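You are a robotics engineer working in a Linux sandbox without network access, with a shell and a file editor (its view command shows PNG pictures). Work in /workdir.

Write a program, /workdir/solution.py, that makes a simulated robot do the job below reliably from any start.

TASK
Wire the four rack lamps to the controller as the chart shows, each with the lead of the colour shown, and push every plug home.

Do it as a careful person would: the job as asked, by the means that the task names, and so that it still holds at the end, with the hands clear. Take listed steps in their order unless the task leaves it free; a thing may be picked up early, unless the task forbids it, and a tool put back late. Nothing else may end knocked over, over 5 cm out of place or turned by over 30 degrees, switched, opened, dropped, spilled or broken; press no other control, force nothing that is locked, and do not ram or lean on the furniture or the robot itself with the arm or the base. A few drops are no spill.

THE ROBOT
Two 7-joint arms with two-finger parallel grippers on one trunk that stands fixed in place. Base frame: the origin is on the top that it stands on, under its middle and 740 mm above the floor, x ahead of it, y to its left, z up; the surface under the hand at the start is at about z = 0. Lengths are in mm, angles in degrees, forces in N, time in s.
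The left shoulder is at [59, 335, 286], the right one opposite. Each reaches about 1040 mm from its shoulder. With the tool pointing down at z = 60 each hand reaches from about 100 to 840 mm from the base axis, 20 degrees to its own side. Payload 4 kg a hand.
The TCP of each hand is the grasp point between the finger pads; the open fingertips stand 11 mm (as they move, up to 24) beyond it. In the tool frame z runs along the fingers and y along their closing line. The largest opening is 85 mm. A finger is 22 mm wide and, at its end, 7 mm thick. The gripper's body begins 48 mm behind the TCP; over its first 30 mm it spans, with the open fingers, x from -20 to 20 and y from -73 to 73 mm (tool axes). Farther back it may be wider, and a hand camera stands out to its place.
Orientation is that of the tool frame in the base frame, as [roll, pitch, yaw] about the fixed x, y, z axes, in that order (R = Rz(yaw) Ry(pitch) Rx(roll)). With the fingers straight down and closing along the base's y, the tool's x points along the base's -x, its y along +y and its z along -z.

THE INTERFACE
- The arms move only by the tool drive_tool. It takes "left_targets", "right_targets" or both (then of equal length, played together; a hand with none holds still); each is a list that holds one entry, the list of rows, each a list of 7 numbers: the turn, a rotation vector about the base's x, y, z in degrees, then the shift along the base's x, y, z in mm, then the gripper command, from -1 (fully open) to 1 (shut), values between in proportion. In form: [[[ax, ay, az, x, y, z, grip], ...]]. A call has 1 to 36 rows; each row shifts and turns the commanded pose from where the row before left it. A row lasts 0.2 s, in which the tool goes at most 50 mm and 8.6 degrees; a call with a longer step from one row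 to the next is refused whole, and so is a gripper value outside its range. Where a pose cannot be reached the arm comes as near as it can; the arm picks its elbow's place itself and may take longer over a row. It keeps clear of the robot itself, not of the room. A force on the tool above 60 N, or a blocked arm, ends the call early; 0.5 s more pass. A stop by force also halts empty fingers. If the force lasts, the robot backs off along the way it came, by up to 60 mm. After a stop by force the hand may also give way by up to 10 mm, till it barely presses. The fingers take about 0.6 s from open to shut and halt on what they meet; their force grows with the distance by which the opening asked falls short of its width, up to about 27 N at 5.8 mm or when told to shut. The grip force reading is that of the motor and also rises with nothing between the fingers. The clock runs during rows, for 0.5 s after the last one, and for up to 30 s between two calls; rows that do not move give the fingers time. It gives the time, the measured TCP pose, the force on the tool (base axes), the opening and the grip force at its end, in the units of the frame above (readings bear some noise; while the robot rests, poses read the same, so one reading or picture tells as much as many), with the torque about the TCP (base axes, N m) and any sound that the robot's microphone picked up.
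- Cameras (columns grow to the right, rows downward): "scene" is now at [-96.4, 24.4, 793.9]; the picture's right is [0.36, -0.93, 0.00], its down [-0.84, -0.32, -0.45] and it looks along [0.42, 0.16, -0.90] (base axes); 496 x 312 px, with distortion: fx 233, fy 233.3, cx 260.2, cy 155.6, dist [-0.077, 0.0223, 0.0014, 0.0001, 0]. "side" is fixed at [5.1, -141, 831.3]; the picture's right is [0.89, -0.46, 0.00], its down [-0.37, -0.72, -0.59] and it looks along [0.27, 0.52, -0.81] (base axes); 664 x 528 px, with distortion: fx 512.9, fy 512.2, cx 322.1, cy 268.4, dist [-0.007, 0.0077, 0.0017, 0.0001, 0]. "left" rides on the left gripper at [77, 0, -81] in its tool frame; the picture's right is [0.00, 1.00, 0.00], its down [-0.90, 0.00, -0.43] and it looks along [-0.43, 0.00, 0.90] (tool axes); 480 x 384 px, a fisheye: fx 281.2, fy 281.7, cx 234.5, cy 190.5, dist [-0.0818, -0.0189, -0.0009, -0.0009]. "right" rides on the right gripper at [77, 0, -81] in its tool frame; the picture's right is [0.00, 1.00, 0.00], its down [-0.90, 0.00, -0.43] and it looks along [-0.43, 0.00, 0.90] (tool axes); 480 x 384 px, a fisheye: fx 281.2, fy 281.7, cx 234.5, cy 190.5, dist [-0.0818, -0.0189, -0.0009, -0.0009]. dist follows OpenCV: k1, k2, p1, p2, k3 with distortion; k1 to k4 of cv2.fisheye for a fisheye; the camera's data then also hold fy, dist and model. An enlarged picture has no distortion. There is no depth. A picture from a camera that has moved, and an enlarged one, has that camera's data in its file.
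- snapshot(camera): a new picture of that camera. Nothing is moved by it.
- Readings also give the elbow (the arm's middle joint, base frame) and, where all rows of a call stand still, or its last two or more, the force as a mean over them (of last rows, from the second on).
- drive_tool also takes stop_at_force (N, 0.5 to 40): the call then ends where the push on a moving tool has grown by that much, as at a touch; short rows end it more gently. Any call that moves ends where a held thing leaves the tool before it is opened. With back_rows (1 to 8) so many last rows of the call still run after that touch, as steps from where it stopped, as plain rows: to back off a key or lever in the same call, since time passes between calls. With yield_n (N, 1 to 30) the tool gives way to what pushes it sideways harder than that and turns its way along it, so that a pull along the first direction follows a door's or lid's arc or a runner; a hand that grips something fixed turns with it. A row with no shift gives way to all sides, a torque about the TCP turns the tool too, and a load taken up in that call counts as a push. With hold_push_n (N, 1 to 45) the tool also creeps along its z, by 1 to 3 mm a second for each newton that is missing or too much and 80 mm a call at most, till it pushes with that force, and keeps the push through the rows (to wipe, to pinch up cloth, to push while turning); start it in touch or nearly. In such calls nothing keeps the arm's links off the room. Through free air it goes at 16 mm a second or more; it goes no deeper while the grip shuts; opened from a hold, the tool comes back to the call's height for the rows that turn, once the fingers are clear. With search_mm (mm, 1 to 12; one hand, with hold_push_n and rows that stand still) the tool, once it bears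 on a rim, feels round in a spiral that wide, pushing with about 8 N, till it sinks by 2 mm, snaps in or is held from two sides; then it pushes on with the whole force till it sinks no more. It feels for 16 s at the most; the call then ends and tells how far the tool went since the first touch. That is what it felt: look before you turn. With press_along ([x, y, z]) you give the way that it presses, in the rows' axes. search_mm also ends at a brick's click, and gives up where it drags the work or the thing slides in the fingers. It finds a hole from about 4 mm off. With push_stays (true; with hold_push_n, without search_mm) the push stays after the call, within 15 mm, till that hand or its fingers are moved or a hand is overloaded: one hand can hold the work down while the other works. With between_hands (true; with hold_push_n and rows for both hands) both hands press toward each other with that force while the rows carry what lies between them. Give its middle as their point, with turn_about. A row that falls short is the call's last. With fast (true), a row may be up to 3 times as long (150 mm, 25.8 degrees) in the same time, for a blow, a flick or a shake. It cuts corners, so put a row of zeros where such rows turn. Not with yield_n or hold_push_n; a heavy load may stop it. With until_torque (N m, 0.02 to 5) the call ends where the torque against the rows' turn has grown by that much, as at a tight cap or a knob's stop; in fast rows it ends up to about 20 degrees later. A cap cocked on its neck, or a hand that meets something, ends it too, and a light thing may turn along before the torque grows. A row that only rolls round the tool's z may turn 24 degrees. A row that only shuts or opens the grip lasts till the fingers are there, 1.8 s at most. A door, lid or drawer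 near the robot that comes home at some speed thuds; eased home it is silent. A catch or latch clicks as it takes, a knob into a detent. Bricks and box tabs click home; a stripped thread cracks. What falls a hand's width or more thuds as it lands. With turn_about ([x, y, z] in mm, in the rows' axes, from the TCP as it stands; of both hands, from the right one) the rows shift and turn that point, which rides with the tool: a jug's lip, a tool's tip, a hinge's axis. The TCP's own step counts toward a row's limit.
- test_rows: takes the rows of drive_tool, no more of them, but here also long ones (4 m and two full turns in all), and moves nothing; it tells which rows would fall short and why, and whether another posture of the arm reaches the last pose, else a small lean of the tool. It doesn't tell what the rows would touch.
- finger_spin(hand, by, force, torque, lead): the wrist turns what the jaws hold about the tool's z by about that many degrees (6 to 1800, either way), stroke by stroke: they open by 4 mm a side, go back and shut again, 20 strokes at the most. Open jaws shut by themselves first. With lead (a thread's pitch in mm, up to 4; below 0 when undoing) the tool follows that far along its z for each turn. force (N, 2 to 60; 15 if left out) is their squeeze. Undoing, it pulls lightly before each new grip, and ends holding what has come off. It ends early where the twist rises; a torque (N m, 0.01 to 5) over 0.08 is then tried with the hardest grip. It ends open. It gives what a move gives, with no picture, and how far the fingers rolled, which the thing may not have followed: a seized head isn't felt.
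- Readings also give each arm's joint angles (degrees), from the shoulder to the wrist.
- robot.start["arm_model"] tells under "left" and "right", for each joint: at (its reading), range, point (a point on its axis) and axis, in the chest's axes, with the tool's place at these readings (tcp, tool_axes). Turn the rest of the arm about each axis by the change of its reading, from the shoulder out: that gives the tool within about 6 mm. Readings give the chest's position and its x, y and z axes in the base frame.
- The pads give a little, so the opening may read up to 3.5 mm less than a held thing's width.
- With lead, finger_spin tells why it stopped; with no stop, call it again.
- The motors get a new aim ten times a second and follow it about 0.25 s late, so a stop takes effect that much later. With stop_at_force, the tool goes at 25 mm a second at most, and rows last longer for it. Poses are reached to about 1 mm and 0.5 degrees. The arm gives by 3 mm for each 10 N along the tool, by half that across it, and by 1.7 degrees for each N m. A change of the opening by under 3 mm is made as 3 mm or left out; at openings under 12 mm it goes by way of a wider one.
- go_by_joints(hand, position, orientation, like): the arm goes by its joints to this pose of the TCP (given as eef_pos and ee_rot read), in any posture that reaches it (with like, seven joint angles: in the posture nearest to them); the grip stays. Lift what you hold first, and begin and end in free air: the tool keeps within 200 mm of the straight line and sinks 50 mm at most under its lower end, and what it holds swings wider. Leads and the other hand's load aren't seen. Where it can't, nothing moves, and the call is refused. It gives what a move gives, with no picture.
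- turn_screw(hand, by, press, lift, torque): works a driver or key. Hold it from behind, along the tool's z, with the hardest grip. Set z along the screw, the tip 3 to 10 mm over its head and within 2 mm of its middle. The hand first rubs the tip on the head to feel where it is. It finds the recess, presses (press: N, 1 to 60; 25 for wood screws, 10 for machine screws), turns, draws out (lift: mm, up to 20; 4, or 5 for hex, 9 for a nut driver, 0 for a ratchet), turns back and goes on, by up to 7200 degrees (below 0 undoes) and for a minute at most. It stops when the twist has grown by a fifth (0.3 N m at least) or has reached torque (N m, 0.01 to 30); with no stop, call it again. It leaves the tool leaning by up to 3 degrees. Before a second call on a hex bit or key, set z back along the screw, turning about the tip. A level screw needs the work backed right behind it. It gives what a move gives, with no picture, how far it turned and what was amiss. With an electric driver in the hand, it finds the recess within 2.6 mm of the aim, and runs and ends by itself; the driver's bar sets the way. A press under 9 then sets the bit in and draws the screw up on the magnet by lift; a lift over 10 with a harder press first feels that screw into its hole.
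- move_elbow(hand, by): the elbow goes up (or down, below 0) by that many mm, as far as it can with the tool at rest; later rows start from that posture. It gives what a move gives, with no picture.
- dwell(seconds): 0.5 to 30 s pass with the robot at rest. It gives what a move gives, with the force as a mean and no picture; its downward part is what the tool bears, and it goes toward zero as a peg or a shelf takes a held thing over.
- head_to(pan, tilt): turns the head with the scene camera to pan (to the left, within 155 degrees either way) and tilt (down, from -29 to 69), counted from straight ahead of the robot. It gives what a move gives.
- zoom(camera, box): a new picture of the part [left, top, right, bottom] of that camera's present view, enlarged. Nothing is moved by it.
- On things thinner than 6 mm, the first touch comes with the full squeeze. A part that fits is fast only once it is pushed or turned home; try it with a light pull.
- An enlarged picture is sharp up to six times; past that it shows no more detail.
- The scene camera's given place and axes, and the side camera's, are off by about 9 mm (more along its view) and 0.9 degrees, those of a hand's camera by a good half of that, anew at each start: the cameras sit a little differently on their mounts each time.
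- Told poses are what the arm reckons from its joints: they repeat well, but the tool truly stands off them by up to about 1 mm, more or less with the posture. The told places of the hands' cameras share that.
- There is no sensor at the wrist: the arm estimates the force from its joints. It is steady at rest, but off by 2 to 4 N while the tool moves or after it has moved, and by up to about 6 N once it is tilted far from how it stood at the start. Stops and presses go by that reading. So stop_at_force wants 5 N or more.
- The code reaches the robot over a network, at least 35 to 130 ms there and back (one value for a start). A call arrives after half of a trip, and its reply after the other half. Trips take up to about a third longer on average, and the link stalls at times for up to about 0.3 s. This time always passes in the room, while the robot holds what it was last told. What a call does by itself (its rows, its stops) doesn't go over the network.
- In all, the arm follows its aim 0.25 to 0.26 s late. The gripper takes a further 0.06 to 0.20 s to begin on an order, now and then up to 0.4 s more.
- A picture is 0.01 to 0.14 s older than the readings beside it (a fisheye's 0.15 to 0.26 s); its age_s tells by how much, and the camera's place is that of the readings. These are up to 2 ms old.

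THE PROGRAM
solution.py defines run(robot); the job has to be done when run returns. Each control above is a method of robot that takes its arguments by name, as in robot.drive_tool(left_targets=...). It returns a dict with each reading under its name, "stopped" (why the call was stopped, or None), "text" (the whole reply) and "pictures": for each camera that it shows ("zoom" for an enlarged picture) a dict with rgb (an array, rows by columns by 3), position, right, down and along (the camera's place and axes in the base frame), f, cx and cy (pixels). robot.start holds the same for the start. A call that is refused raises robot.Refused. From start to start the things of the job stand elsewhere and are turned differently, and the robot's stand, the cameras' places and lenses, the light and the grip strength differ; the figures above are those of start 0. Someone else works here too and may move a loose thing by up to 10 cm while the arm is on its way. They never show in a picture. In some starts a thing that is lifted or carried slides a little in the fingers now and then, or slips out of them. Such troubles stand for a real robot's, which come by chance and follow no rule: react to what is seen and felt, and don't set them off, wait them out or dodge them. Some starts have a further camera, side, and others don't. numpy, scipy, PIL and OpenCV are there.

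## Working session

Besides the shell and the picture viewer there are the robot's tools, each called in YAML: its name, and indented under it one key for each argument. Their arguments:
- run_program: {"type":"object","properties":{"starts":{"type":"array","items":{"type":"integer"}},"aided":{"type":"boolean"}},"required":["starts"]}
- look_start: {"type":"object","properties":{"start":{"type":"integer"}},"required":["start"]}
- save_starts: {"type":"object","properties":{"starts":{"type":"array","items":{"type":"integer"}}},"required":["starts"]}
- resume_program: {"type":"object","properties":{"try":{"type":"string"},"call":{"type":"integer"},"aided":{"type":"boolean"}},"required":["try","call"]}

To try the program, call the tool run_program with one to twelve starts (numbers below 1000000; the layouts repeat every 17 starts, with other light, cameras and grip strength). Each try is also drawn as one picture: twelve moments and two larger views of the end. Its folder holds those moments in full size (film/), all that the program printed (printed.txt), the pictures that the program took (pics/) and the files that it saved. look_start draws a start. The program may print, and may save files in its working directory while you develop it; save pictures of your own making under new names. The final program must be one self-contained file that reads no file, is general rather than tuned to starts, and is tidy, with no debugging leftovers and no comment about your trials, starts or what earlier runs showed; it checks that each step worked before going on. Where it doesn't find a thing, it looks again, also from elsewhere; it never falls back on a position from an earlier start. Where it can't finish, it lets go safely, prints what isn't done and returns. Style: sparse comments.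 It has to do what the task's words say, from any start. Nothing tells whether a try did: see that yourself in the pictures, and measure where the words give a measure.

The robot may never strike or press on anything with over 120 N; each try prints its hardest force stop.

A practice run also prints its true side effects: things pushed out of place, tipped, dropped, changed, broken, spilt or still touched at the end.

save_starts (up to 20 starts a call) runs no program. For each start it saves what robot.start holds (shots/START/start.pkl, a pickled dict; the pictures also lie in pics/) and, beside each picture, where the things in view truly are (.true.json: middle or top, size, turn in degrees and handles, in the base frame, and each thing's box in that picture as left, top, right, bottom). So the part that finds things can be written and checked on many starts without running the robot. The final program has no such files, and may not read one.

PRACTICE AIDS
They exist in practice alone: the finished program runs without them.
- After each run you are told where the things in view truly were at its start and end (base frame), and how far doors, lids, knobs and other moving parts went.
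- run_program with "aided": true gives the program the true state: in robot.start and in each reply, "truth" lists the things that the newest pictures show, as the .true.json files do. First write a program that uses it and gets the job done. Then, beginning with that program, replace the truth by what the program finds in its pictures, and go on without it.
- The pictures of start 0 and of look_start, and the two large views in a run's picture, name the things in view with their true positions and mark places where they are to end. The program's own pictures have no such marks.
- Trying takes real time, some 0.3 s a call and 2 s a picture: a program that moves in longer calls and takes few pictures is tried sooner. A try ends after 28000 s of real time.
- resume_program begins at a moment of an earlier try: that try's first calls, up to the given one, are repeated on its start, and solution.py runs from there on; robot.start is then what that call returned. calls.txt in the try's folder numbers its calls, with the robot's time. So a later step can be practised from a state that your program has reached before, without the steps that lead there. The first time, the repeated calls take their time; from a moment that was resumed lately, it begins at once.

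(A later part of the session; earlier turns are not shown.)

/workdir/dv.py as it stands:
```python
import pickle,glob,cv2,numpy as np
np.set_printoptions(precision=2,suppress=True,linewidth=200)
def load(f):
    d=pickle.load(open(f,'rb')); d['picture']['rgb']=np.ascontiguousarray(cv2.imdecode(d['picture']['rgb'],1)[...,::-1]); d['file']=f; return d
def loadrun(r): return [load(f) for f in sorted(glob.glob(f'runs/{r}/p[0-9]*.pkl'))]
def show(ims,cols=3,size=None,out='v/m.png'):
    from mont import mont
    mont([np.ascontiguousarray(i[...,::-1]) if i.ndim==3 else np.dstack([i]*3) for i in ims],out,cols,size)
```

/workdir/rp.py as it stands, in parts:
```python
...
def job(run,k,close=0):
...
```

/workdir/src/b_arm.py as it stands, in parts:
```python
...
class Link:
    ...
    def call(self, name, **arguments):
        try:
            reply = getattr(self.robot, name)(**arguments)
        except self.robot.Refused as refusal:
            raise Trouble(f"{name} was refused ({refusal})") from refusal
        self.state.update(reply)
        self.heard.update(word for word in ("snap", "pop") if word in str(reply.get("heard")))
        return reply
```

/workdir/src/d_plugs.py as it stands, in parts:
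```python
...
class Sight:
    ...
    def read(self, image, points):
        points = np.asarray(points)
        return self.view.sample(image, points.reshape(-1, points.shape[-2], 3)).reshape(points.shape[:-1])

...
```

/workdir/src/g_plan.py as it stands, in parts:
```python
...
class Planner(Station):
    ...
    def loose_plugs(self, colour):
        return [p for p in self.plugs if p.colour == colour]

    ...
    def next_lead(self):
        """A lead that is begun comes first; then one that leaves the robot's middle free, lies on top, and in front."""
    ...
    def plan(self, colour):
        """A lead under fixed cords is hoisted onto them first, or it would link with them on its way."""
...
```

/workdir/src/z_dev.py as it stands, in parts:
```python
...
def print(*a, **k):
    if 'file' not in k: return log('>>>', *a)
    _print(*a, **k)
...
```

```bash
cd /workdir && cat src/g_plan.py
```

```text
# ---------------------------------------------------------------- planning

@dataclass
class Plan:
    """An arm takes a plug or its cord through the goals: into a socket, or to a better place."""
    cost: float
    plug: Plug
    arm: Arm
    grasp: Grasp
    goals: list
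    socket: Socket = None

    @property
    def hoists(self):
        return self.goals[0].p[2] > TRAVEL_HEIGHT


class Planner(Station):
    """Finds the loose plugs and decides what to do with them."""

    def __init__(self, robot):
        super().__init__(robot)
        self.plugs, self.sights = [], []
        self.tried, self.ghosts, self.on_edge = [], [], []
        self.steps, self.hoists, self.rolls = (collections.Counter() for _ in range(3))
        self.uppermost = None

    def open_sockets(self, colour):
        return [s for s in self.sockets if s.colour == colour and not s.plugged]

    def loose_plugs(self, colour):
        return [p for p in self.plugs if p.colour == colour]

    def sight(self, arm, points):
        if arm.side not in self.bench:
            self.bench[arm.side] = bench_colour(next(View(picture) for a, picture, _, _ in self.sightings if a is arm))
        return Sight(arm.look(points), self.bench[arm.side])

    def add_sight(self, sight):
        for socket in self.sockets:
            if socket.plugged:
                sight.hide(socket.colour, socket.home)
        self.sights.append(sight)

    def best_sight(self, points):
        return next((s for s in self.sights[::-1] if s.view.sees(points).all()), self.sights[0])

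    def obstacles(self, near, but=None):
        """Boxes round the plugs near a place, and round the cords that stand out from the sockets."""
        boxes = [box for p in self.plugs if p is not but and p.score for box in p.boxes()]
        boxes += [(s.home.ahead(-20), np.array([34.0, 8.5, 8.0])) for s in self.sockets if s.plugged]
        return [box for box in boxes if np.linalg.norm(box[0].p - near) < 130]

    # ---- finding

    def find_plugs(self):
        room = self.room
        self.sights, self.plugs = [], []
        view = self.head.top_view((room.front - 400, room.middle - 480), (room.front + 60, room.middle + 480))
        self.add_sight(Sight(view, self.bench["head"]))
        for colour in filter(self.open_sockets, COLOURS):
            found = [p for p in self.sights[0].plugs(colour) if room.clearance(p.pose.p[None]) > 0
                     and (p.score > 0.75 or not is_among(p.pose.p, self.ghosts, 12))]
            self.plugs += found[:len(self.open_sockets(colour))]
        log("PLUGS", [(p.colour[0], *desc(p.pose)[[0, 1, 3]].round().astype(int).tolist(), round(p.score, 2)) for p in self.plugs])  #D

    def look_again(self, colour):
        """Looks with the head turned. Failing that, takes the place where the cord leads out of sight for the plug."""
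        self.head.turn_to(0.7 * heading_of([450, self.room.middle]) + (-1) ** self.steps[colour] * 20, 66)
        self.find_plugs()
        self.face_bench()
        if not self.loose_plugs(colour):
            self.follow_to_end(colour)

    def follow_to_end(self, colour):
        taken = [s.home.p for s in self.sockets if s.colour == colour and s.plugged]
        ends = self.sights[0].cord_ends(colour, self.steps[colour])
        if not ends:
            raise Trouble(f"the {colour} lead is not to be seen")
        end = max(ends, key=lambda end: sum(np.linalg.norm(end.p - place) for place in taken))
        self.plugs.append(Plug(colour, end.ahead(TAIL), 0.0))

    def look_closer(self, plan):
        """Looks at what is to be gripped with the hand's camera. Tells whether it is there."""
        plug, thing = plan.plug, plan.grasp.thing
        sight = self.sight(plan.arm, box_corners(Pose(thing.p, plan.arm.aim.R), [55, 55, 0]))
        self.add_sight(sight)
        for other in sorted(self.plugs, key=lambda p: p is not plug):
            if sight.view.sees(box_corners(other.pose, [TAIL, 10, 0])).all():
                pose = sight.locate(other, 9, 24) or other is plug and sight.locate(other, 22, 180)
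                if pose and (other is plug or np.linalg.norm(pose.p - plug.pose.p) > 11):
                    other.pose, other.score = pose, 1.0
                elif other is plug:
                    self.ghosts.append(plug.pose.p)
                    plug.score = 0.0
        self.plugs = [p for p in self.plugs if p is plug or np.linalg.norm(p.pose.p - plug.pose.p) > 11]
        if plan.grasp.behind:
            return plug.score == 1 or sight.centre_on_cord(plug.colour, thing, 8.0)[1] > 0.45
        return plug.score > 0

    # ---- which lead

    def next_lead(self):
        """A lead that is begun comes first; then one that leaves the robot's middle free, lies on top, and in front."""
        top, fixed = self.sights[0], self.fixed_leads()

        def urgency(colour):
            sockets, others = self.open_sockets(colour), set(COLOURS) - {colour}
            inwards = sum(s.pose.p[1] - self.room.middle for s in sockets) * self.room.middle < 0
            cuts = top.pieces(colour, fixed - {colour}) - top.pieces(colour, others)
            front = np.mean([p.pose.p[0] for p in self.loose_plugs(colour)] or [self.room.front])
            return self.steps[colour] // 8, len(sockets), colour != self.uppermost, inwards, cuts, front

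        return min(filter(self.open_sockets, COLOURS), key=urgency)

    def fixed_leads(self):
        return {s.colour for s in self.sockets if s.plugged}

    def plan(self, colour):
        """A lead under fixed cords is hoisted onto them first, or it would link with them on its way."""
        may_hoist = colour not in self.fixed_leads() and colour != self.uppermost and self.hoists[colour] < 3
        if may_hoist and self.sights[0].touches(colour, self.fixed_leads()):
            planners = [self.plan_hoisting, self.plan_plugging, self.plan_moving]
        else:
            planners = [self.plan_plugging, *[self.plan_hoisting] * may_hoist, self.plan_moving]
        plan = next(filter(None, (planner(colour) for planner in planners)), None)
        if not plan:
            self.follow_to_end(colour)
            plan = self.plan_moving(colour)
        if not plan:
            raise Trouble(f"the {colour} lead cannot be taken anywhere")
        log("PLAN", colour, plan.socket or ("hoist" if plan.hoists else "move"), plan.arm.side, "cost %.1f %.1f" % (plan.cost, plan.grasp.cost), "behind", round(plan.grasp.behind), "held", plan.grasp.held.p.round(), "open", plan.grasp.opening, desc(plan.grasp.hand).round(), "" if plan.socket else desc(plan.goals[plan.hoists - 1].ahead(plan.grasp.behind * (not plan.hoists))).round())  #D
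        return plan

    # ---- grasps

    def side_grasps(self, plug, pluggable_only, count):
        sight = self.best_sight(box_corners(plug.pose, [TAIL, 20, 0]))
        grasps = body_grasps(self.room, plug, sight, self.obstacles(plug.pose.p, plug), pluggable_only)
        return list(itertools.islice(grasps, count if plug.score else 0))

    def pinches_at(self, colour, frame, behind):
        sight = self.best_sight(box_corners(frame, [16, 20, 0]))
        frame, seen = sight.centre_on_cord(colour, frame, 3.0 if sight is self.sights[0] else 8.0)
        return list(pinches(self.room, sight, frame, behind, self.obstacles(frame.p))) if seen > 0.45 else []

    def cord_grasps(self, plug, length):
        frames = self.best_sight(box_corners(plug.tail.ahead(-10), [14, 10, 0])).follow_cord(plug.colour, plug.tail, 19)
        frames += self.sights[0].follow_cord(plug.colour, frames[-1], length - TAIL - 12)[1:]
        return [grasp for k in range(2, len(frames), 2)
                for grasp in self.pinches_at(plug.colour, frames[k], TAIL + k * CORD_STEP)]

    def bight_grasps(self, colour):
        """Pinches of a lead where it is farthest from its plugs."""
        top, grasps = self.sights[0], []
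        points = top.cord_points(colour)
        points = points[self.room.clearance(points[:, None]) > 10]
        behind = np.min([np.linalg.norm(points - p.pose.p, axis=1) for p in self.loose_plugs(colour)], axis=0)
        left = (behind > max(behind.max(initial=0) - 90, 120)) & (behind < LEAD_LENGTH / 2 + 60)
        while left.any():
            k = np.argmax(behind * left)
            left &= np.linalg.norm(points - points[k], axis=1) > 12
            grasps += self.pinches_at(colour, top.frame_on_cord(colour, points[k]), min(behind[k], LEAD_LENGTH / 2))
        return grasps

    def effort(self, arm, grasp):
        """The cost of a grasp for an arm: more where one was tried already, less where the hand hovers."""
        distances = np.linalg.norm(np.reshape(self.tried, (-1, 3)) - grasp.thing.p, axis=1)
        travel = 0 if arm.is_at(grasp.approach[0], 16, 16) else 2 if arm in self.working else 3
        return grasp.cost + 6 * np.exp(-(distances / 18) ** 2).sum() + travel

    # ---- ways

    def carry_way(self, grasp, goals):
        """The hand's way from a grasp: out, up, across to the held thing's first goal, and through the others."""
        back = -45 * direction(grasp.thing.heading) * grasp.covered
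        out = grasp.hand.shifted(-grasp.hand.R[:, 2] * 18)
        if grasp.covered and self.room.clearance(out.shifted(back).to_world(hand_outline(15))) > 5:
            out = grasp.hand.shifted(back + 5 * UP)
        thing, height = out @ grasp.held, goals[0].p[2]
        nearest, farthest = (130, 85) if height > TRAVEL_HEIGHT else (self.room.front, 62)
        x = np.clip(thing.p[0], self.room.front - nearest, self.room.front - farthest)
        lifted = Pose(np.array([x, thing.p[1], height]), thing.R)
        return [out, grasp.upright_at(lifted), grasp.upright_at(goals[0])] + [g @ grasp.held.inverse() for g in goals[1:]]

    def whole_way(self, plan):
        return plan.grasp.approach + self.carry_way(plan.grasp, plan.goals)

    def is_clear(self, way, opening=15):
        points = [pose.to_world(hand_outline(opening)) for pose in between(way[0], way[1:], 25.0, 15.0)]
        return self.room.clearance(np.vstack(points)) > 2.5

    def can_go_on(self, arm, way):
        """The cost of the way from where the arm now hovers, if it is near."""
        near = arm.is_at(way[0], 70, 45) and self.is_clear([arm.aim, way[0]], arm.opening)
        return arm.way_cost(way) if near else NO_WAY

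    def choose(self, options, limit):
        """The option that costs least, with the arm's strain counted in."""
        best, tests = None, 0
        for plan in sorted(options, key=lambda option: option.cost):
            if plan.cost > limit - 1 or tests > 40:
                break
            way = self.whole_way(plan)
            if plan.arm.spans(way) and self.is_clear(way[3:]):
                tests += 1
                strain = self.can_go_on(plan.arm, way)
                if strain > 8:
                    strain = min(strain, plan.arm.least_cost(way) + 2)
                if plan.cost + strain < limit:
                    plan.cost = limit = plan.cost + strain
                    best = plan
        return best

    # ---- into a socket

    def sockets_for(self, plug):
        """The left half of a lead goes to the left socket, which leaves the cord untwisted."""
        sockets = self.open_sockets(plug.colour)
        others = [p for p in self.loose_plugs(plug.colour) if p is not plug and p.score]
        if len(sockets) < 2 or not others:
            return sockets
        return sockets[:1] if self.sights[0].is_left_of(plug, others[0]) else sockets[1:]

    def plan_plugging(self, colour):
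        pairs = [(plug, socket) for plug in self.loose_plugs(colour) for socket in self.sockets_for(plug)
                 if not is_among(plug.pose.p, self.on_edge, 25)]
        best = None
        for plug, socket in pairs:
            goals = [socket.plug_at(-35).at_height(CARRY_HEIGHT), socket.plug_at(-14), socket.home]
            options = [Plan(self.effort(arm, grasp) + 6 * socket.framed * (len(pairs) > 1), plug, arm, grasp, goals, socket)
                       for grasp in self.side_grasps(plug, True, 20) for arm in self.arms]
            best = self.choose(options, best.cost if best else 26) or best
        return best

    # ---- to a better place

    def open_places(self, colour, headings, nearest):
        """Places on the bench, with headings, from which a hand can take a plug to a socket."""
        places = patch(np.arange(nearest, self.room.front - 94, 16.0), self.room.middle + np.arange(-330, 331, 16.0), BODY[2] / 2)
        headings = np.repeat(headings, len(places))
        places = np.tile(places, (len(headings) // len(places), 1))
        held, wrists = plug_in_hand(-5, 6, 20).inverse(), places + HAND_LENGTH * UP
        reached = [arm.reaches(wrists) & arm.reaches(wrists - 55 * direction(headings)) for arm in self.arms]
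        good = np.ones(len(places), bool)
        for socket in self.open_sockets(colour):
            good &= np.any([r & arm.spans([socket.home @ held]) for r, arm in zip(reached, self.arms)], axis=0)
        return places[good], headings[good]

    def plan_moving(self, colour):
        options = []
        for plug in self.loose_plugs(colour):
            if is_among(plug.pose.p, self.on_edge, 25):
                options += self.moves(plug, self.cord_grasps(plug, 56), ROLL * (-1) ** self.rolls[colour], -10)
                options += self.moves(plug, self.cord_grasps(plug, 56), -ROLL * (-1) ** self.rolls[colour], -6)
            options += self.moves(plug, self.side_grasps(plug, False, 40) + self.cord_grasps(plug, 340))
        return self.choose(options, 90)

    def moves(self, plug, grasps, roll=0.0, extra=0.0):
        options = []
        for arm in self.arms:
            costs = [(self.effort(arm, g) + g.behind / 30 + extra, g) for g in grasps if arm.spans(g.approach)]
            options += [Plan(cost + more, plug, arm, grasp, goals) for cost, grasp in sorted(costs, key=lambda c: c[0])[:30]
                        for more, goals in self.destinations(arm, plug, grasp, roll, 5 if roll else 2)]
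        return options

    def destinations(self, arm, plug, grasp, roll, count):
        """Goals that leave a plug in the open, rolled over by so much, with their costs."""
        start, dragged = grasp.thing, grasp.behind > STIFF_LENGTH
        places, headings = self.open_places(plug.colour, start.heading + np.array([0] if dragged else range(-80, 81, 20)), 150)
        if dragged:
            headings = heading_of(plug.pose.p - places)
        ways, distance = direction(headings), np.linalg.norm(places - plug.pose.p, axis=1)
        ends = places - ways * grasp.behind
        cost = 45 * self.sights[0].crowding(plug.colour, 0.5, places[:, None] + ways[:, None] * np.array([[-25], [0], [20]]))
        cost += distance / 70 + np.abs(wrap(headings - start.heading)) / 45 + np.abs(wrap(headings)) / 60
        for other in self.loose_plugs(plug.colour):
            cost += 6 * np.exp(-(np.linalg.norm(places - other.pose.p, axis=1) / 80) ** 2) * (other is not plug)
        for spot in self.tried:
            cost += 3 * np.exp(-(np.linalg.norm(places - spot, axis=1) / 40) ** 2)
        wrists = ends + HAND_LENGTH * (np.cos(np.radians(roll)) * UP + np.sin(np.radians(roll)) * np.cross(ways, UP))
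        good = (distance > 55 * (roll == 0)) & (ends[:, 0] > 120) & (ends[:, 0] < self.room.front - 70)
        good &= arm.reaches(wrists) & (wrists[:, 0] > 120) & (wrists[:, 0] < self.room.front)
        for socket in self.sockets:
            if socket.colour == plug.colour and socket.plugged:
                good &= np.linalg.norm(ends - socket.home.p, axis=1) < LEAD_LENGTH - 160 - grasp.behind
        found = []
        for k in cheapest(cost, good, places, count):
            end = Pose(ends[k], axes(headings[k], 0, roll)).at_height(min(start.p[2], BODY[2] / 2) + 2)
            if roll:
                end = end.shifted(UP * (12 - (end @ grasp.held.inverse()).to_world(hand_outline(6))[:, 2].min()))
            found.append((cost[k], [Pose(end.p, axes(end.heading)).at_height(28 if dragged else 60), end]))
        return found

    def plan_hoisting(self, colour):
        plug, options = self.loose_plugs(colour)[0], []
        grasps = self.bight_grasps(colour)
        for arm in self.arms:
            costs = [(self.effort(arm, g) + (LEAD_LENGTH / 2 - g.behind) / 8, g) for g in grasps if arm.spans(g.approach)]
            options += [Plan(cost + more, plug, arm, grasp, goals) for cost, grasp in sorted(costs, key=lambda c: c[0])[:16]
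                        for more, goals in self.landings(arm, colour, grasp, 3)]
        return self.choose(options, 70)

    def landings(self, arm, colour, grasp, count):
        """Goals that lift a lead clear by its bight and lay it down with both plugs in the open, with their costs."""
        start, span = grasp.thing, LEAD_LENGTH / 2 - 25
        height = min(LEAD_LENGTH - grasp.behind + 30, 410)
        heading = heading_of(np.mean([p.pose.p for p in self.loose_plugs(colour)], axis=0) - start.p)
        places, headings = self.open_places(colour, heading + np.arange(-160, 161, 20), 200)
        ways, turns = direction(headings), wrap(headings - heading)
        ends = places - span * ways
        around = patch((-40, 0, 40), (-40, 0, 40))
        cost = 70 * self.sights[0].crowding(colour, 0.0, places[:, None] + around)
        cost += np.abs(turns) / 40 + np.abs(wrap(headings)) / 40 + np.abs(places[:, 0] - self.room.front + 135) / 25
        cost += np.abs(places[:, 1] - np.mean([s.pose.p[1] for s in self.open_sockets(colour)])) / 60
        good = (ends[:, 0] > 130) & (ends[:, 0] < self.room.front - 75)
        good &= arm.reaches(ends + (HAND_LENGTH + 15) * UP) & arm.reaches(places + 20 * ways + (HAND_LENGTH + height + 15) * UP)
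        arc = ((20, height), (-70, 270), (-180, 150), (-span, 25))
        return [(cost[k], [grasp.upright_at(Pose(places[k] + along * ways[k], axes(start.heading + turns[k])).at_height(z))
                           @ grasp.held for along, z in arc]) for k in cheapest(cost, good, np.hstack([places, ends]), count)]
```

```bash
cd /workdir && cat src/h_job.py src/z_dev.py; cat rp.py t20.py lg.sh
```

```text
# ---------------------------------------------------------------- the job

class Job(Planner):
    def __init__(self, robot):
        super().__init__(robot)
        self.misfits, self.undone = collections.Counter(), collections.Counter()
        self.in_doubt = False

    def wire(self):
        for _ in range(60):
            try:
                if self.in_doubt or self.link.heard["pop"] or all(s.plugged for s in self.sockets):
                    self.check_all()
                    if all(s.plugged for s in self.sockets):
                        return
                self.work_on_next_lead()
            except Trouble as trouble:
                print(f"Trying again: {trouble}.")
                self.let_go()

    def work_on_next_lead(self):
        self.use()
        self.find_plugs()
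        colour = self.next_lead()
        self.steps[colour] += 1
        log("LEAD", colour, self.steps[colour])  #D
        if self.steps[colour] > 6 and colour in self.fixed_leads() and self.undone[colour] < 2:
            return self.start_afresh(colour)
        if not self.loose_plugs(colour):
            self.look_again(colour)
        plan = self.approach(self.plan(colour))
        self.tried.append(plan.grasp.thing.p)
        self.grip(plan.arm, plan.grasp)
        if plan.hoists or colour != self.uppermost:
            self.uppermost = None
        if plan.socket:
            self.connect(plan)
        else:
            self.relocate(plan)

    # ---- taking and moving

    def approach(self, plan):
        """Hovers over the grasp and plans anew from a close look, till the plan holds."""
        colour = plan.plug.colour
        for _ in range(5):
            arm, way = plan.arm, self.whole_way(plan)
            self.use(arm)
            arm.opening = plan.grasp.opening
            if self.can_go_on(arm, way) < 12:
                arm.go(way[0], rest=2)
            else:
                arm.travel(way)
            if not self.look_closer(plan) and self.steps[colour] % 3:
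                raise Trouble(f"the {colour} lead is not where it was")
            plan = self.plan(colour)
            way = self.whole_way(plan)
            looked = self.best_sight(box_corners(plan.grasp.thing, [16, 20, 0])) is self.sights[-1]
            if looked and plan.arm is arm and arm.is_at(way[0], 16, 16) and self.can_go_on(arm, way) < 30:
                return plan
        self.tried.append(plan.grasp.thing.p)
        raise Trouble(f"no grasp of the {colour} lead stands up to a close look")

    def grip(self, arm, grasp):
        """Goes down and shuts the fingers, and notes where the thing then is between them."""
        thing = grasp.thing
        arm.opening = grasp.opening
        arm.settle(grasp.approach[1])
        if not arm.move(grasp.hand, step=4, stop_at_force=9):
            arm.move(arm.aim.shifted(-arm.aim.R[:, 2] * 1.5))
        if arm.pose.to_local(thing.p)[2] > DEEPEST + 1.5:
            raise Trouble("the fingers met something on their way down")
        arm.set_gap(0)
        log("  grip gap", arm.gap, self.link.state[arm.side + "_finger_force"], (arm.pose.to_local(thing.p) - grasp.held.p).round(1))  #D
        if not max(grasp.width - 4, 0.7) < arm.gap < grasp.width + 2.3:
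            arm.set_gap(max(grasp.opening, arm.gap + 4))
            raise Trouble("the fingers did not close on what they should")
        grasp.hand, grasp.held = arm.pose, Pose(arm.pose.to_local(thing.p) * [1, 0, 1], grasp.held.R)

    def carry(self, arm, targets):
        """Moves what the hand holds, and goes back a little if the lead pulls."""
        arm.go(targets[0], step=12.0)
        poses, reached = between(arm.aim, targets[1:], 8.0, 7.0), 0
        for _ in range(8):
            done = arm.play(poses[reached:], stop_at_force=7)
            if arm.gap < 0.7:
                raise Trouble("the lead slipped out of the fingers")
            if done:
                return
            reached = int(np.argmin([np.linalg.norm(pose.p - arm.aim.p) for pose in poses]))
            if np.linalg.norm(arm.force) > 6.5:
                break
        arm.play(poses[max(reached - 8, 0):reached][::-1])
        raise Trouble("the lead caught on something")

    def lay_down(self, arm, target):
        arm.move(target, step=5.0, stop_at_force=8)
        arm.set_gap(max(arm.gap + 11, 20))
        arm.rise()

    def relocate(self, plan):
        colour, way = plan.plug.colour, self.carry_way(plan.grasp, plan.goals)
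        self.hoists[colour] += plan.hoists
        self.carry(plan.arm, way[:-1])
        self.lay_down(plan.arm, way[-1])
        if plan.hoists:
            self.uppermost = colour
        if is_among(plan.plug.pose.p, self.on_edge, 25):
            self.rolls[colour] += 1
            self.on_edge = []

    def set_aside(self, arm, plug, grasp):
        """Draws the held plug back from its socket and lays it where it can be gripped afresh."""
        if arm.opening == 0 and arm.move(arm.aim.shifted(-35 * self.boxes[2].pose.R[:, 0]), step=5.0, stop_at_force=25):
            grasp.hand, grasp.covered = arm.aim, False
            plug.pose = grasp.thing
            for _, (over, end) in self.destinations(arm, plug, grasp, 0.0, 4):
                way = self.carry_way(grasp, [over.at_height(CARRY_HEIGHT), end])
                if arm.way_cost(way) < NO_WAY / 2:
                    self.carry(arm, way[:-1])
                    plug.pose = end
                    return self.lay_down(arm, way[-1])
        self.let_go()

    def let_go(self):
        """Lays down whatever a hand holds and lifts the hand clear."""
        for arm in self.working:
            with contextlib.suppress(Trouble):
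                if arm.opening == 0 and arm.gap > 0.7:
                    place = np.array([min(arm.aim.p[0], self.room.front - 90), arm.aim.p[1], arm.aim.p[2]])
                    low = Pose(place, arm.aim.R).at_height(tip_drop(arm.aim.R, 26) + 4)
                    if arm.move(Pose(place, arm.aim.R), stop_at_force=10) and arm.way_cost([low]) < NO_WAY / 2:
                        arm.move(low, stop_at_force=8)
                if arm.opening == 0:
                    arm.set_gap(26)
                arm.rise()

    # ---- plugging in

    def connect(self, plan):
        arm, socket, colour = plan.arm, plan.socket, plan.plug.colour
        if arm.gap < ON_EDGE and self.rolls[colour] % 3 < 2:
            self.on_edge.append(plan.plug.pose.p)
            arm.set_gap(plan.grasp.opening)
            raise Trouble(f"the {colour} plug lies on its side")
        self.carry(arm, self.carry_way(plan.grasp, plan.goals)[:-1])
        try:
            self.plug_in(arm, socket, plan.grasp.held)
        except Trouble:
            if arm.gap < 0.7:
                socket.plugged = self.in_doubt = True
                raise
            self.misfits[colour] += 1
            self.rolls[colour] = 0
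            self.set_aside(arm, plan.plug, plan.grasp)
            if self.misfits[colour] % 2 == 0:
                self.on_edge.append(plan.plug.pose.p)
            raise
        self.steps[colour] = self.rolls[colour] = self.misfits[colour] = 0
        self.tried, self.on_edge = [], []
        self.release(arm)
        self.check(arm, socket)

    def plug_in(self, arm, socket, gripped):
        for higher in (0, 2.5, -2.5):
            held, mouth = self.line_up(arm, socket, gripped)
            mouth = mouth.shifted(higher * UP)
            arm.settle(mouth.ahead(-3 - TIP) @ held.inverse())
            if self.push_home(arm, mouth, held):
                socket.plugged = True
                return
        raise Trouble(f"the {socket.colour} plug does not go into {socket}")

    def release(self, arm):
        arm.set_gap(31)
        arm.go(arm.aim.shifted(-arm.aim.R[:, 2] * 40), rest=2)

    def line_up(self, arm, socket, gripped):
        """Brings the held plug before the socket and looks. Gives its pose in the hand and the mouth's pose."""
        arm.go(socket.plug_at(-11) @ gripped.inverse(), step=4.0, rest=2)
        expected = arm.pose @ gripped
        sight = self.sight(arm, np.vstack([box_corners(expected, [36, 14, 10]), box_corners(socket.pose, [0, 16, 14])]))
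        pose, support = fit_plug(sight.view, sight.shares[socket.colour], expected, [2, 0.8, 1.3, 0.05, 3, 0.3], gripped=True)
        slide = expected.inverse() @ pose
        log("  held", desc(slide), round(support, 2), "gap", arm.gap)  #D
        mouth, pixel = socket.pose, sight_socket(sight.view, socket.pose, socket.framed, (3, 3))
        if pixel is not None:
            ray = sight.view.rays(pixel)
            mouth = Pose(sight.view.pose.p + ray * ((mouth.p - sight.view.pose.p) @ ray), mouth.R)
        log("  mouth", pixel is not None, (mouth.p - socket.pose.p).round(2))  #D
        held = gripped @ slide
        home = mouth.ahead(NOSE[0] - TIP) @ held.inverse()
        if (support < 0.55 or np.linalg.norm(slide.p) > 5 or abs(slide.pitch) > 10
                or self.room.clearance(home.to_world(hand_outline(15))) < 0.5):
            raise Trouble(f"the {socket.colour} plug has slid in the fingers")
        return held, mouth

    def push_home(self, arm, mouth, held, latched=False):
        """Wiggles the plug in till it snaps, giving way to side forces, and seats it firmly. Tells whether it is home."""
        def hand_at(depth, aside=(0, 0), rock=(0, 0)):
            return (mouth @ Pose(np.r_[depth - 3, aside], axes(*rock))).ahead(3 - TIP) @ held.inverse()

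        def measured_depth():
            return mouth.to_local((arm.pose @ held).ahead(TIP).p)[0]

        rest, snaps, depth = arm.force, self.link.heard["snap"], measured_depth()
        asked, aside, stalls, push = depth + 6, np.zeros(2), 0, 0.0
        circle = np.array([(1, 0), (0, 1), (-1, 0), (0, -1), (0, 0)])
        while asked < 40 and (push < 16 if latched else stalls < 6):
            shake = 1.5 + 0.4 * stalls if depth < 4 else 0.7
            rock = np.array([1.5 + 0.3 * stalls, 3.0 + 1.2 * stalls]) * (depth > 4 or stalls > 2)
            wiggle = [hand_at(asked, aside + shake * c, rock * c) for c in circle for _ in range(1 + (stalls > 0))]
            arm.play(wiggle[-1:] * 2 if latched else wiggle)
            if arm.gap < 0.7:
                raise Trouble("the plug slipped out of the fingers")
            force = (arm.force - rest) @ mouth.R
            push, depth = -force[0], measured_depth()
            latched = latched or self.link.heard["snap"] > snaps
            wanted = 8 + 1.5 * stalls if depth < 2.5 else 19 + 1.5 * stalls
            stalls += push > wanted - 3
            asked += np.clip((wanted - push) / 1.4, -4, 4)
            aside = np.clip(aside + 0.3 * force[1:], -5, 5)
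            log("    push", round(depth, 1), force.round(0), stalls, latched)  #D
        arm.move(hand_at(depth + 1, aside / 2), step=4.0)
        return latched or depth > NOSE[0] + 1

    # ---- checking

    def shortfall(self, arm, socket):
        """How far the plug in a socket stands out from home, or None if there is no plug."""
        sight = self.sight(arm, box_corners(socket.home, [36, 20, 15]))
        share = sight.shares[socket.colour]
        tries = [fit_plug(sight.view, share, socket.home, [8, 0.7, 0.3, 1, 1.2, 2], socket.plug_at(depth))
                 for depth in (NOSE[0], 8.0, 3.0)]
        pose, support = max(tries, key=lambda t: t[1])
        filled = (sight.read(share, socket.home.to_world(patch(range(-14, 1, 2), range(-6, 7, 2), BODY[2] / 2))) > 0.4).mean()
        log("  check", socket, desc(socket.home.inverse() @ pose), round(support, 2), round(filled, 2))  #D
        if support > 0.35 and filled > 0.25:
            return -socket.home.to_local(pose.p)[0]
        return 3.0 if filled > 0.6 else None

    def grip_in_socket(self, arm, socket, short):
        held = plug_in_hand(-7, 8, 20)
        grasp = Grasp(socket.home.ahead(-short) @ held.inverse(), held, BODY[1], 31, 0.0)
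        self.grip(arm, grasp)
        return grasp

    def check(self, arm, socket):
        """Looks whether a socket's plug sits right against the face, and pushes it again if it does not."""
        self.in_doubt, was_in_doubt = True, self.in_doubt
        short = self.shortfall(arm, socket)
        for tolerance in (1.8, 3.5):
            if short is not None and short > tolerance:
                grasp = self.grip_in_socket(arm, socket, short)
                self.push_home(arm, socket.pose, grasp.held, latched=short < 3.5)
                self.release(arm)
                short = self.shortfall(arm, socket)
        socket.plugged = short is not None and short < 3.5
        if short is not None and not socket.plugged:
            self.set_aside(arm, Plug(socket.colour, socket.home, 1.0), self.grip_in_socket(arm, socket, short))
        self.in_doubt = was_in_doubt
        arm.rise()

    def visit(self, socket):
        """Brings a hand over a socket's plug."""
        way = [socket.home @ plug_in_hand(-7, 8, 60).inverse(), socket.plug_at(-22) @ plug_in_hand(-7, 8, 20).inverse()]
        arm = min(self.arms, key=lambda a: a.least_cost(way) + (0 if a in self.working else 5))
        self.use(arm)
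        arm.opening = 31
        arm.travel(way)
        return arm

    def check_all(self):
        """Looks at every plug once more, as later work may have pulled at it."""
        self.in_doubt, self.link.heard["pop"] = True, 0
        for socket in self.sockets[::-1]:
            if socket.plugged:
                self.check(self.visit(socket), socket)
        self.in_doubt = False

    def start_afresh(self, colour):
        """Unplugs a lead whose other end will not come, so that it can be lifted clear."""
        socket = next(s for s in self.sockets if s.colour == colour and s.plugged)
        self.undone[colour] += 1
        arm = self.visit(socket)
        grasp = self.grip_in_socket(arm, socket, 0.0)
        self.steps[colour], self.hoists[colour], self.uppermost = 0, 0, None
        self.in_doubt = True
        self.set_aside(arm, Plug(colour, socket.home, 1.0), grasp)

    def finish(self):
        self.let_go()
        with contextlib.suppress(Trouble):
            self.use()
        for socket in self.sockets:
            if not socket.plugged:
                print(f"Not done: no {socket.colour or 'matching'} plug is home in {socket}.")


def run(robot):
    job = Job(robot)
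    try:
        job.survey()
        log("SURVEY", [(s.colour[0], *s.pose.p.round(1).tolist()) for s in job.sockets], [a.mount_error.round(1) for a in job.arms])  #D
        job.wire()
    except Trouble as trouble:
        print(f"The job is not done: {trouble}.")
    job.finish()

# ---- DEV
import pickle as _pk, time as _tm, os as _os
np.set_printoptions(precision=2, suppress=True, linewidth=250)
def desc(p): return np.r_[p.p, Rotation.from_matrix(p.R).as_euler('ZYX', degrees=True)].round(1)
def log(*a):
    with open('log.txt', 'a') as f: print(*a, file=f)
_print = print
def print(*a, **k):
    if 'file' not in k: return log('>>>', *a)
    _print(*a, **k)
_call = Link.call
_LOG = []
def _dev_call(self, name, **a):
    t = _tm.time()
    try:
        r = _call(self, name, **a)
    except Exception as e:
        log('      REFUSED', name, str(e)[:200]); raise
    n = len(_LOG) + 1
    if r.get('clock', 0) > 1600: raise RuntimeError('dev time cap')
    _LOG.append(name)
    if name in ('drive_tool', 'go_by_joints'):
        h = a.get('hand') or ('left' if 'left_targets' in a else 'right')
        extra = [l[:130] for l in r['text'].split('\n') if not l.startswith(('left_', 'right_', 'chest', 'head', 'clock')) and 'allow a turn' not in l and 'stops so far' not in l]
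        log('      #%d %s %s t=%.0f' % (n, name[:2], h[0], r['clock']), r[h + '_eef_pos'], [round(v) for v in r[h + '_ee_rot']], 'F', r[h + '_force'], 'g', r[h + '_finger_gap'], 'q', [round(v) for v in r[h + '_joint angles']], ('!! ' + str(extra)) if extra else '')
    elif r.get('pictures'):
        for c, p in r['pictures'].items():
            with open('p%03d.pkl' % n, 'wb') as f:
                q = dict(p); q['rgb'] = cv2.imencode('.png', p['rgb'][..., ::-1])[1]
                J = _JOB[0]
                err = {'scene': J.head.mount_error, **{x.side: x.mount_error for x in J.arms}}[a.get('camera', 'scene')]
                _pk.dump(dict(picture=q, camera=a.get('camera'), truth=r.get('truth'), err=err, bench=J.bench, state={k: v for k, v in self.state.items() if k not in ('pictures', 'text', 'truth')}), f)
        log('      #%d %s %s' % (n, name, a.get('camera')), p['rgb'].shape[:2], round(p['f']))
    return r
Link.call = _dev_call
_JOB = []
_init = Job.__init__
def _dev_init(self, robot):
    _JOB.append(self); _init(self, robot)
Job.__init__ = _dev_init
"""offline Job at the k-th top view of a run"""
import lib,re,time
from lib import *
lib.log=lambda *a: print(*a) if VERB[0] else None; lib.desc=desc
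VERB=[True]
from tr import start
import t13
def job(run,k,close=0):
    s=int(run.split('start')[1])%17; L=open(f'runs/{run}/log.txt').read().split('\n')
    T,yc=t13.tops(run); ns=T[k][0]; D=[load(f'runs/{run}/p{n:03d}.pkl') for n in ns]
    class R: Refused=Exception
    R.start=start(s); J=Job(R); J.find_row()
    sv=[l for l in L if l.startswith('SURVEY')][0]; S=re.findall(r"\('(\w)', ([\d.]+), (-?[\d.]+), ([\d.]+)\)",sv); P=np.array([x[1:] for x in S],float)
    for b,p in zip(J.boxes,(P[0],P[1],P[2:6].mean(0),P[6],P[7])): b.pose=Pose(p,np.eye(3))
    for so,x in zip(J.sockets,S): so.colour={c[0]:c for c in COLOURS}[x[0]]
    J.fill_room(0.); J.bench=dict(D[0]['bench']); J.link.state.update(D[0]['state']); J.working=[]
    for a in J.arms: a.aim=a.pose
    after=[]; n=0
    for l in L:
        m=re.match(r'\s+#(\d+) (\w+) (\w+)',l)
        if m: n=int(m[1])
        if n<ns[0] and l.startswith('  check'):
            for so in J.sockets:
                if str(so) in l: so.plugged=float(l.split(']')[1].split()[0])>.35
        if m and n>ns[-1] and m[2]=='zoom' and m[3]!='scene': after.append((n,m[3]))
    it=itertools.cycle([View(d['picture'],d['err']) for d in D]); J.head.look=lambda *a: next(it)
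    J.head.picture=D[0]['picture']; J.head.mount_error=D[0]['err']; J.find_plugs(); J.after=after; J.run=run
    return J
def closer(J,i=0):
    n,side=J.after[i]; d=load(f'runs/{J.run}/p{n:03d}.pkl'); J.link.state.update(d['state']); J.bench.update(d['bench'])
    arm=[a for a in J.arms if a.side==side][0]; arm.aim=arm.pose; J.working=[arm]; arm.look=lambda *a: View(d['picture'],d['err'])
    return arm
from lib import *
import lib,time; lib.log=lambda *a:None; lib.desc=desc
from tr import start
def mk(yc):
    class R: Refused=Exception
    R.start=start(0); J=Job(R); J.find_row()
    for b,dy in zip(J.boxes,(330,205,0,-205,-330)): b.pose=Pose(np.array([421.,yc+dy,45.]),np.eye(3))
    for s,c in zip(J.sockets,'blue red red yellow blue green yellow green'.split()): s.colour=c
    J.fill_room(0.); J.working=[]
    rgb=np.full((460,960,3),[90,120,92],np.uint8); eye=np.array([-96,24,794.]); high=(481,yc+480)
    J.sights=[Sight(View({"rgb": rgb, "position": eye, "right": (0, -1, 0), "down": (-1, 0, 0), "along": (0, 0, -1),"f": eye[2], "cx": high[1] - eye[1], "cy": high[0] - eye[0]}),BENCH_COLOUR)]
    return J
if __name__=='__main__':
  for yc in eval(sys.argv[1]):
    J=mk(yc)
    for h in eval(sys.argv[2]):
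      print('yc',yc,'heading',h,'cols y-yc',list(range(0,-301,-60)))
      for x in (340,290,240,190):
        row=''
        for si in (3,6,5,7):
          for s in J.sockets: s.plugged=False
          so=J.sockets[si]
          for dy in range(0,-301,-60):
            p=Plug(so.colour,Pose(np.array([x,yc+dy,7.]),axes(h)),1.); J.plugs=[p]
            J.open_sockets=lambda c:[so]
            r=J.plan_plugging([p]); row+=' %s%2d'%(r[1].arm.side[0],r[1].cost) if r else '  - '
          row+=' |'
        print(x,row,flush=True)
#!/bin/bash
# lg.sh run  -> high-level log
sed -E "s/array//g; s/np.float64//g; s/ from the left//g; s/(, )?'stops so far[^']*'//; s/!! \[\]//; s/  +/ /g; s/the force on the tool changed by as much as was asked.*/SOFTSTOP/; s/ q \[[^]]*\]//" runs/$1/log.txt | grep -v -E "^ #[0-9]+ (dr|go|zoom|snap|head)[^!]*$" | grep -v -E "^ (push|mouth|locate)" | cut -c1-${2:-220}
```

```bash
cd /workdir && ls runs; grep -h -o "heard[^']*" runs/*/log.txt | sort | uniq -c | sort -rn | head; python3 - <<'E'
import pickle,glob,collections
c=collections.Counter()
for f in glob.glob('runs/012*/p*.pkl')[:400]:
    d=pickle.load(open(f,'rb')); c[repr(d['state'].get('heard'))]+=1
print(c); print(d['state'].keys())
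E
cat lib.py t13.py x8.py
```

```text
002_start0
003_start7
004_start7
005_start7
006_start7
007_start0
007_start12
007_start13
007_start3
007_start4
007_start8
008_start12
008_start3
008_start4
008_start8
009_start12
009_start8
010_start12
010_start4
011_start8
012_start0
012_start12
012_start4
012_start8
013_start0
013_start12
013_start4
    143 heard: snap
     84 heard: pop
      3 heard: thud
Counter({"'snap'": 352, 'None': 36, "'pop'": 11, "'thud'": 1})
dict_keys(['stopped', 'clock', 'left_eef_pos', 'left_ee_rot', 'left_force', 'left_wrist_torque', 'left_finger_gap', 'left_finger_force', 'left_joint angles', 'left_elbow', 'right_eef_pos', 'right_ee_rot', 'right_force', 'right_wrist_torque', 'right_finger_gap', 'right_finger_force', 'right_joint angles', 'right_elbow', 'chest position', 'chest axes', 'head pan, tilt', 'arm_model', 'left_mean force', 'right_mean force', "right joints allow a turn about the tool's z of", "left joints allow a turn about the tool's z of", '1.30 times; it has an f, cx and cy of its own', '1.17 times; it has an f, cx and cy of its own', '1.61 times; it has an f, cx and cy of its own', '1.14 times; it has an f, cx and cy of its own', '2.91 times; it has an f, cx and cy of its own', '3.89 times; it has an f, cx and cy of its own', '3.90 times; it has an f, cx and cy of its own', '1.72 times; it has an f, cx and cy of its own', '1.29 times; it has an f, cx and cy of its own', '1.76 times; it has an f, cx and cy of its own', '1.23 times; it has an f, cx and cy of its own', '1.40 times; it has an f, cx and cy of its own', '3.04 times; it has an f, cx and cy of its own', '4.13 times; it has an f, cx and cy of its own', 'taken', '2.18 times; it has an f, cx and cy of its own', '2.20 times; it has an f, cx and cy of its own', '3.19 times; it has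 an f, cx and cy of its own', '3.48 times; it has an f, cx and cy of its own', '3.51 times; it has an f, cx and cy of its own', '3.00 times; it has an f, cx and cy of its own', '3.03 times; it has an f, cx and cy of its own', '2.43 times; it has an f, cx and cy of its own', '3.08 times; it has an f, cx and cy of its own', 'heard', '3.55 times; it has an f, cx and cy of its own', '2.39 times; it has an f, cx and cy of its own', '2.87 times; it has an f, cx and cy of its own'])
import glob,sys
exec(''.join(open(f).read() for f in sorted(glob.glob('/workdir/src/[a-w]_*.py'))))
from dv import *
def draw(view,pose,col=(255,0,255),img=None,k=2):
    im=cv2.resize(view.rgb,None,fx=k,fy=k,interpolation=cv2.INTER_CUBIC) if img is None else img
    pts,_,_=outline(view,pose)
    for u in (view.project(pose.to_world(pts))+.5)*k-.5: cv2.circle(im,tuple(np.round(u*16).astype(int)),16,col,-1,cv2.LINE_AA,4)
    N=plug_parts()['nose']
    for u in (view.project(pose.to_world(N))+.5)*k-.5: cv2.circle(im,tuple(np.round(u*16).astype(int)),32,(0,255,255),-1,cv2.LINE_AA,4)
    return im
def desc(p): return np.r_[p.p,Rotation.from_matrix(p.R).as_euler('ZYX',degrees=True)].round(2)
from lib import *
import re
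def tops(run):
    out=[]; z=[]; lines=open(f'runs/{run}/log.txt').read().split('\n')
    for i,l in enumerate(lines):
        m=re.match(r'\s+#(\d+) zoom scene',l)
        if m: z.append(int(m[1]))
        if l.startswith('PLUGS') and lines[i+1].startswith('LEAD'): out.append((z[-4:],lines[i+1][5:17],l))
    sv=[l for l in lines if l.startswith('SURVEY')][0]
    ys=[float(m) for m in re.findall(r"\('\w', [\d.]+, (-?[\d.]+)",sv)]
    return out,np.mean(ys[2:6])
def ortho(run,ns,yc,res=1.5):
    ds=[load(f'runs/{run}/p{n:03d}.pkl') for n in ns]; vs=[View(d['picture'],d['err']) for d in ds]
    x,y=np.meshgrid(np.arange(480,20,-res),np.arange(yc+480,yc-480,-res),indexing='ij')
    P=np.dstack([x,y,np.full(x.shape,4.)]); im=np.zeros(x.shape+(3,),np.uint8)
    for v in vs:
        m=v.sees(P,1); im[m]=v.sample(v.rgb,P)[m]
    return im
if __name__=='__main__':
    run=sys.argv[1]; T,yc=tops(run); ks=eval('list(%s)'%sys.argv[2]) if len(sys.argv)>2 else range(min(len(T),15))
    ims=[]; res=1.5 if len(ks)>3 else 1.0
    for k in ks:
        if k>=len(T): continue
        im=ortho(run,T[k][0],yc,res); cv2.putText(im,f'{k} #{T[k][0][0]} {T[k][1]}',(5,15),0,.55,(255,255,255),1); ims.append(im)
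    print(len(T)); show(ims,1 if len(ims)<=3 else 2 if len(ims)<=8 else 3)

def quick(robot):
    J=Job(robot); J.find_row()
    yc=min((5,55,105,305),key=lambda v:abs(v-J.room.middle))
    for b,dy in zip(J.boxes,(330,205,0,-205,-330)): b.pose=Pose(np.array([421.,yc+dy,45.]),np.eye(3))
    for s,c in zip(J.sockets,'blue red red yellow blue green yellow green'.split()): s.colour=c
    J.fill_room(0.); J.use(); J.calibrate_head()
    for a in J.arms: J.bench[a.side]=J.bench['head']
    return J

def save(name,rgb): cv2.imwrite(name+'.png',rgb[...,::-1])

def hoist(J,colour,alpha,lam,tag):
    J.use(); J.find_plugs(); top=J.sights[0]; save(tag+'_a',top.view.rgb)
    opts=[]
    for p in [p for p in J.plugs if p.colour==colour]:
        fr=top.follow_cord(colour,Pose(p.pose.ahead(-TAIL).p,axes(p.pose.heading)),330)
        for k,f in enumerate(fr):
            b=TAIL+k*CORD_STEP
            if b<255 or k%2: continue
            f,seen=top.centre_on_cord(colour,f,3.)
            if seen<.45: continue
            clutter=(top.read(top.leads,swept(f,6.5,20))>.3).mean()
            for back,tilt in itertools.product((0,180),(0,15,30)):
                R=hand_axes(f.heading+back,tilt); hand=Pose(f.p-R[:,2]*(tip_drop(R,6)-f.p[2])/-R[2,2],R)
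                g=Grasp(hand,hand.inverse()@f,4.5,20,abs(b-305)/15+tilt/10+100*clutter,b)
                if fits(J.room,g,J.obstacles(f.p)): opts.append((g,p))
    opts.sort(key=lambda o:o[0].cost); plans=[]
    for g,p in opts[:12]:
        f=g.hand@g.held; long=max(g.behind,610-g.behind); H=long+45
        for arm in J.arms:
            if not arm.spans(g.approach): continue
            for dx,dy,dh in itertools.product((0,-30,30),(0,-50,50),(0,-20,20,-40,40)):
                T=p.pose.p*[1,1,0]+[dx,dy,0]; T[0]=min(T[0],330); d=direction(p.pose.heading+dh); E=T-d*295
                if not 150<E[0]<340: continue
                hs=[p.pose.heading+dh+s*alpha+k for s in (1,-1) for k in (0,180)]
                h=min(hs,key=lambda h:abs(wrap(h-f.heading)))
                Rup=hand_axes(h-heading_of(FINGERS_DOWN@g.held.R[:,0])); Rl=turn(np.cross(d,UP)*lam)@Rup
                P0=g.hand.p.copy(); P0[0]=min(P0[0],330); P0[2]=H
                way=[g.hand.shifted(18*UP),g.hand.at_height(120),Pose(P0,g.upright_at(f).R),Pose(T+20*d+H*UP,Rl),Pose(T-70*d+(H-70)*UP,Rl),Pose(T-190*d+170*UP,Rl),Pose(E+(45 if lam==0 else 60)*UP,Rl)]
                if arm.spans(way) and J.is_clear(way): plans.append((g.cost+abs(dx)/30+abs(dy)/50+abs(dh)/20+abs(wrap(h-f.heading))/60,arm,g,way))
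    plans.sort(key=lambda o:o[0])
    for c,arm,g,way in plans[:40]:
        if arm.least_cost(g.approach+way)<25: break
    else: return log('NO PLAN',tag,len(opts),len(plans))
    log('HOIST',tag,arm.side,g.behind,[desc(w).round() for w in way])
    J.use(arm); arm.opening=20; arm.travel(g.approach+way); J.grip(arm,g)
    arm.go(*way[:3],step=20); arm.go(way[3],step=25,rest=5)
    save(tag+'_b',J.head.look(box_corners(Pose(way[3].p*[1,1,.5],np.eye(3)),[80,120,190])).rgb)
    arm.go(way[4],step=15,rest=1)
    save(tag+'_c',J.head.look(box_corners(Pose(way[3].p*[1,1,.2],np.eye(3)),[80,120,70])).rgb)
    arm.go(*way[5:],step=20,rest=1); log(' gap',arm.gap); arm.set_gap(24); arm.rise(); J.use(); J.find_plugs(); save(tag+'_d',J.sights[0].view.rgb)
    P=[p.pose.p for p in J.plugs if p.colour==colour]
    if P: save(tag+'_e',J.head.look(np.vstack([box_corners(Pose(p,np.eye(3)),[40,40,0]) for p in P])).rgb)

def run(robot):
    J=quick(robot)
    for k,(colour,alpha,lam) in enumerate((('blue',90,0),('green',30,0),('red',90,60),('yellow',90,0))):
        try: hoist(J,colour,alpha,lam,f'h{k}')
        except Trouble as t: log('TROUBLE',t); J.let_go()
```

```bash
cd /workdir && grep -h "heard" runs/*/log.txt | sed -E 's/.*!! //' | sort | uniq -c | sort -rn | cut -c1-250 | head -20
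python3 - <<'E'
import re
p='/workdir/src/b_arm.py'; s=open(p).read()
s=s.replace('''        self.heard.update(word for word in ("snap", "pop") if word in str(reply.get("heard")))
''','''        sounds = " ".join(line for line in reply["text"].splitlines() if line.startswith("heard"))
        self.heard.update(word for word in ("snap", "pop") if word in sounds)
''')
open(p,'w').write(s)
E
cat > t23.py <<'E'
from rp import *
run=sys.argv[1]
for k in eval(sys.argv[2]):
    try: J=job(run,k)
    except IndexError: break
    t=time.time(); c=J.next_lead(); J.steps[c]+=1; print('==',k,c,[str(s)[:6] for s in J.sockets if s.plugged])
    try:
        if J.loose_plugs(c): p=J.plan(c)
    except Trouble as e: print('TROUBLE',e)
    print('   t %.1f'%(time.time()-t),flush=True)
E
python3 t23.py 012_start0 'range(0,12,2)' 2>&1 | cut -c1-250
```

```text
    119 ['heard: snap']
     82 ['heard: pop']
      3 ['heard: thud']
      2 ['heard: snap', 'stops so far: 2, the hardest at 60 N']
      1 ['the left tool went since the first touch: [13.1, 0.3, 3.1]', 'heard: snap', 'stopped in row 12 (left hand): it sank and bears again, or is held from two sides; the commanded pose is now the measured one']
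      1 ['the left tool went since the first touch: [12.8, -0.2, 2.5]', 'heard: snap', 'stopped in row 12 (left hand): it sank and bears again, or is held from two sides; the commanded pose is now the measured one']
      1 ['the left tool went since the first touch: [12.6, 0.3, 2.8]', 'heard: snap', 'stopped in row 12 (left hand): it sank and bears again, or is held from two sides; the commanded pose is now the measured one']
      1 ['the left tool went since the first touch: [11.2, 0.1, 2.4]', 'heard: snap', 'stopped in row 12 (left hand): it sank and bears again, or is held from two sides; the commanded pose is now the measured one']
      1 ['the left tool went since the first touch: [11.1, 1.3, 3.0]', 'heard: snap', 'stopped in row 12 (left hand): it sank and bears again, or is held from two sides; the commanded pose is now the measured one']
      1 ['the left tool went since the first touch: [10.7, 0.0, 1.1]', 'heard: snap', 'stopped in row 12 (left hand): it sank and bears again, or is held from two sides; the commanded pose is now the measured one']
      1 ['heard: snap', 'stops so far: 1, the hardest at 60 N']
      1 ['heard: pop', 'stops so far: 1, the hardest at 60 N']
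      1 ['heard: pop', "stopped in row 3 (left hand): the force on the tool changed by as much as was asked; the commanded pose now lies on the row's line"]
      1     push 36 17.4 28.8 ['heard: snap']
      1     push 36 17.0 26.1 ['heard: snap']
      1     push 33 18.4 20.1 ['heard: snap']
      1     push 30 17.4 19.9 ['heard: snap']
      1     push 30 16.8 22.8 ['heard: snap']
      1     push 30 15.0 22.0 ['heard: snap']
      1     push 27 16.6 17.7 ['heard: snap']
PLUGS [('r', 273, 133, 56, 0.9), ('r', 239, 157, 56, 0.88), ('y', 269, 308, -104, 0.92), ('y', 228, 316, -104, 0.9), ('b', 373, 279, 104, 0.92), ('b', 331, 271, 104, 0.92), ('g', 349, 421, -96, 0.94), ('g', 308, 425, -96, 0.94)]
== 0 red []
PLAN red lamp 2 from the left left cost 9.9 0.0 behind 0 held [-5.  0. 22.] open 31 [ 233.  150.   27. -124.   12. -180.] 
   t 1.3
PLUGS [('r', 273, 132, 56, 0.9), ('r', 239, 157, 56, 0.88), ('y', 270, 307, -96, 0.9), ('y', 228, 316, -104, 0.9), ('b', 331, 272, 104, 0.92), ('b', 373, 280, 104, 0.91), ('g', 304, 406, -72, 0.91)]
== 2 green ['port 4']
PLAN green lamp 4 from the left left cost 11.2 3.7 behind 0 held [-5.  0. 26.] open 31 [301. 416.  31. 108.  12. 180.] 
   t 0.4
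PLUGS [('r', 239, 157, 56, 0.91), ('r', 273, 133, 56, 0.9), ('y', 283, 265, -96, 0.92), ('y', 238, 218, -80, 0.9), ('b', 374, 281, 96, 0.9)]
== 4 blue ['port 3', 'port 4', 'lamp 4']
PLAN blue move right cost 13.8 2.0 behind 98 held [ 0.  0. 22.] open 20 [370. 184.  24.  80.   0. 180.] [326. 184.   4.  64.   0.   0.]
   t 1.7
PLUGS [('r', 274, 133, 56, 0.9), ('r', 251, 180, 48, 0.85), ('y', 284, 270, -96, 0.86), ('y', 238, 218, -80, 0.85), ('b', 308, 546, 72, 0.94)]
== 6 blue ['port 3', 'port 4', 'lamp 4']
PLAN blue lamp 1 from the left left cost 6.9 0.8 behind 0 held [-5.  0. 20.] open 31 [ 306.  539.   27. -108.    6. -180.] 
   t 0.5
PLUGS [('r', 274, 133, 56, 0.93), ('r', 249, 178, 48, 0.85), ('y', 243, 223, -64, 0.84)]
== 8 yellow ['lamp 1', 'port 2', 'port 3', 'port 4', 'lamp 4']
PLAN yellow move left cost 17.3 4.1 behind 38 held [ 0.  0. 25.] open 20 [232. 482.  26. 118.  15. 180.] [214. 568.   4. 118.   0.   0.]
   t 1.5
PLUGS [('r', 274, 133, 56, 0.93), ('r', 248, 179, 56, 0.86), ('y', 243, 223, -64, 0.84)]
== 10 yellow ['lamp 1', 'port 2', 'port 3', 'port 4', 'lamp 4']
PLAN yellow move left cost 17.8 4.5 behind 38 held [ 0.  0. 25.] open 20 [232. 481.  26. 118.  15. 180.] [246. 552.   4. 118.   0.   0.]
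   t 1.4
```

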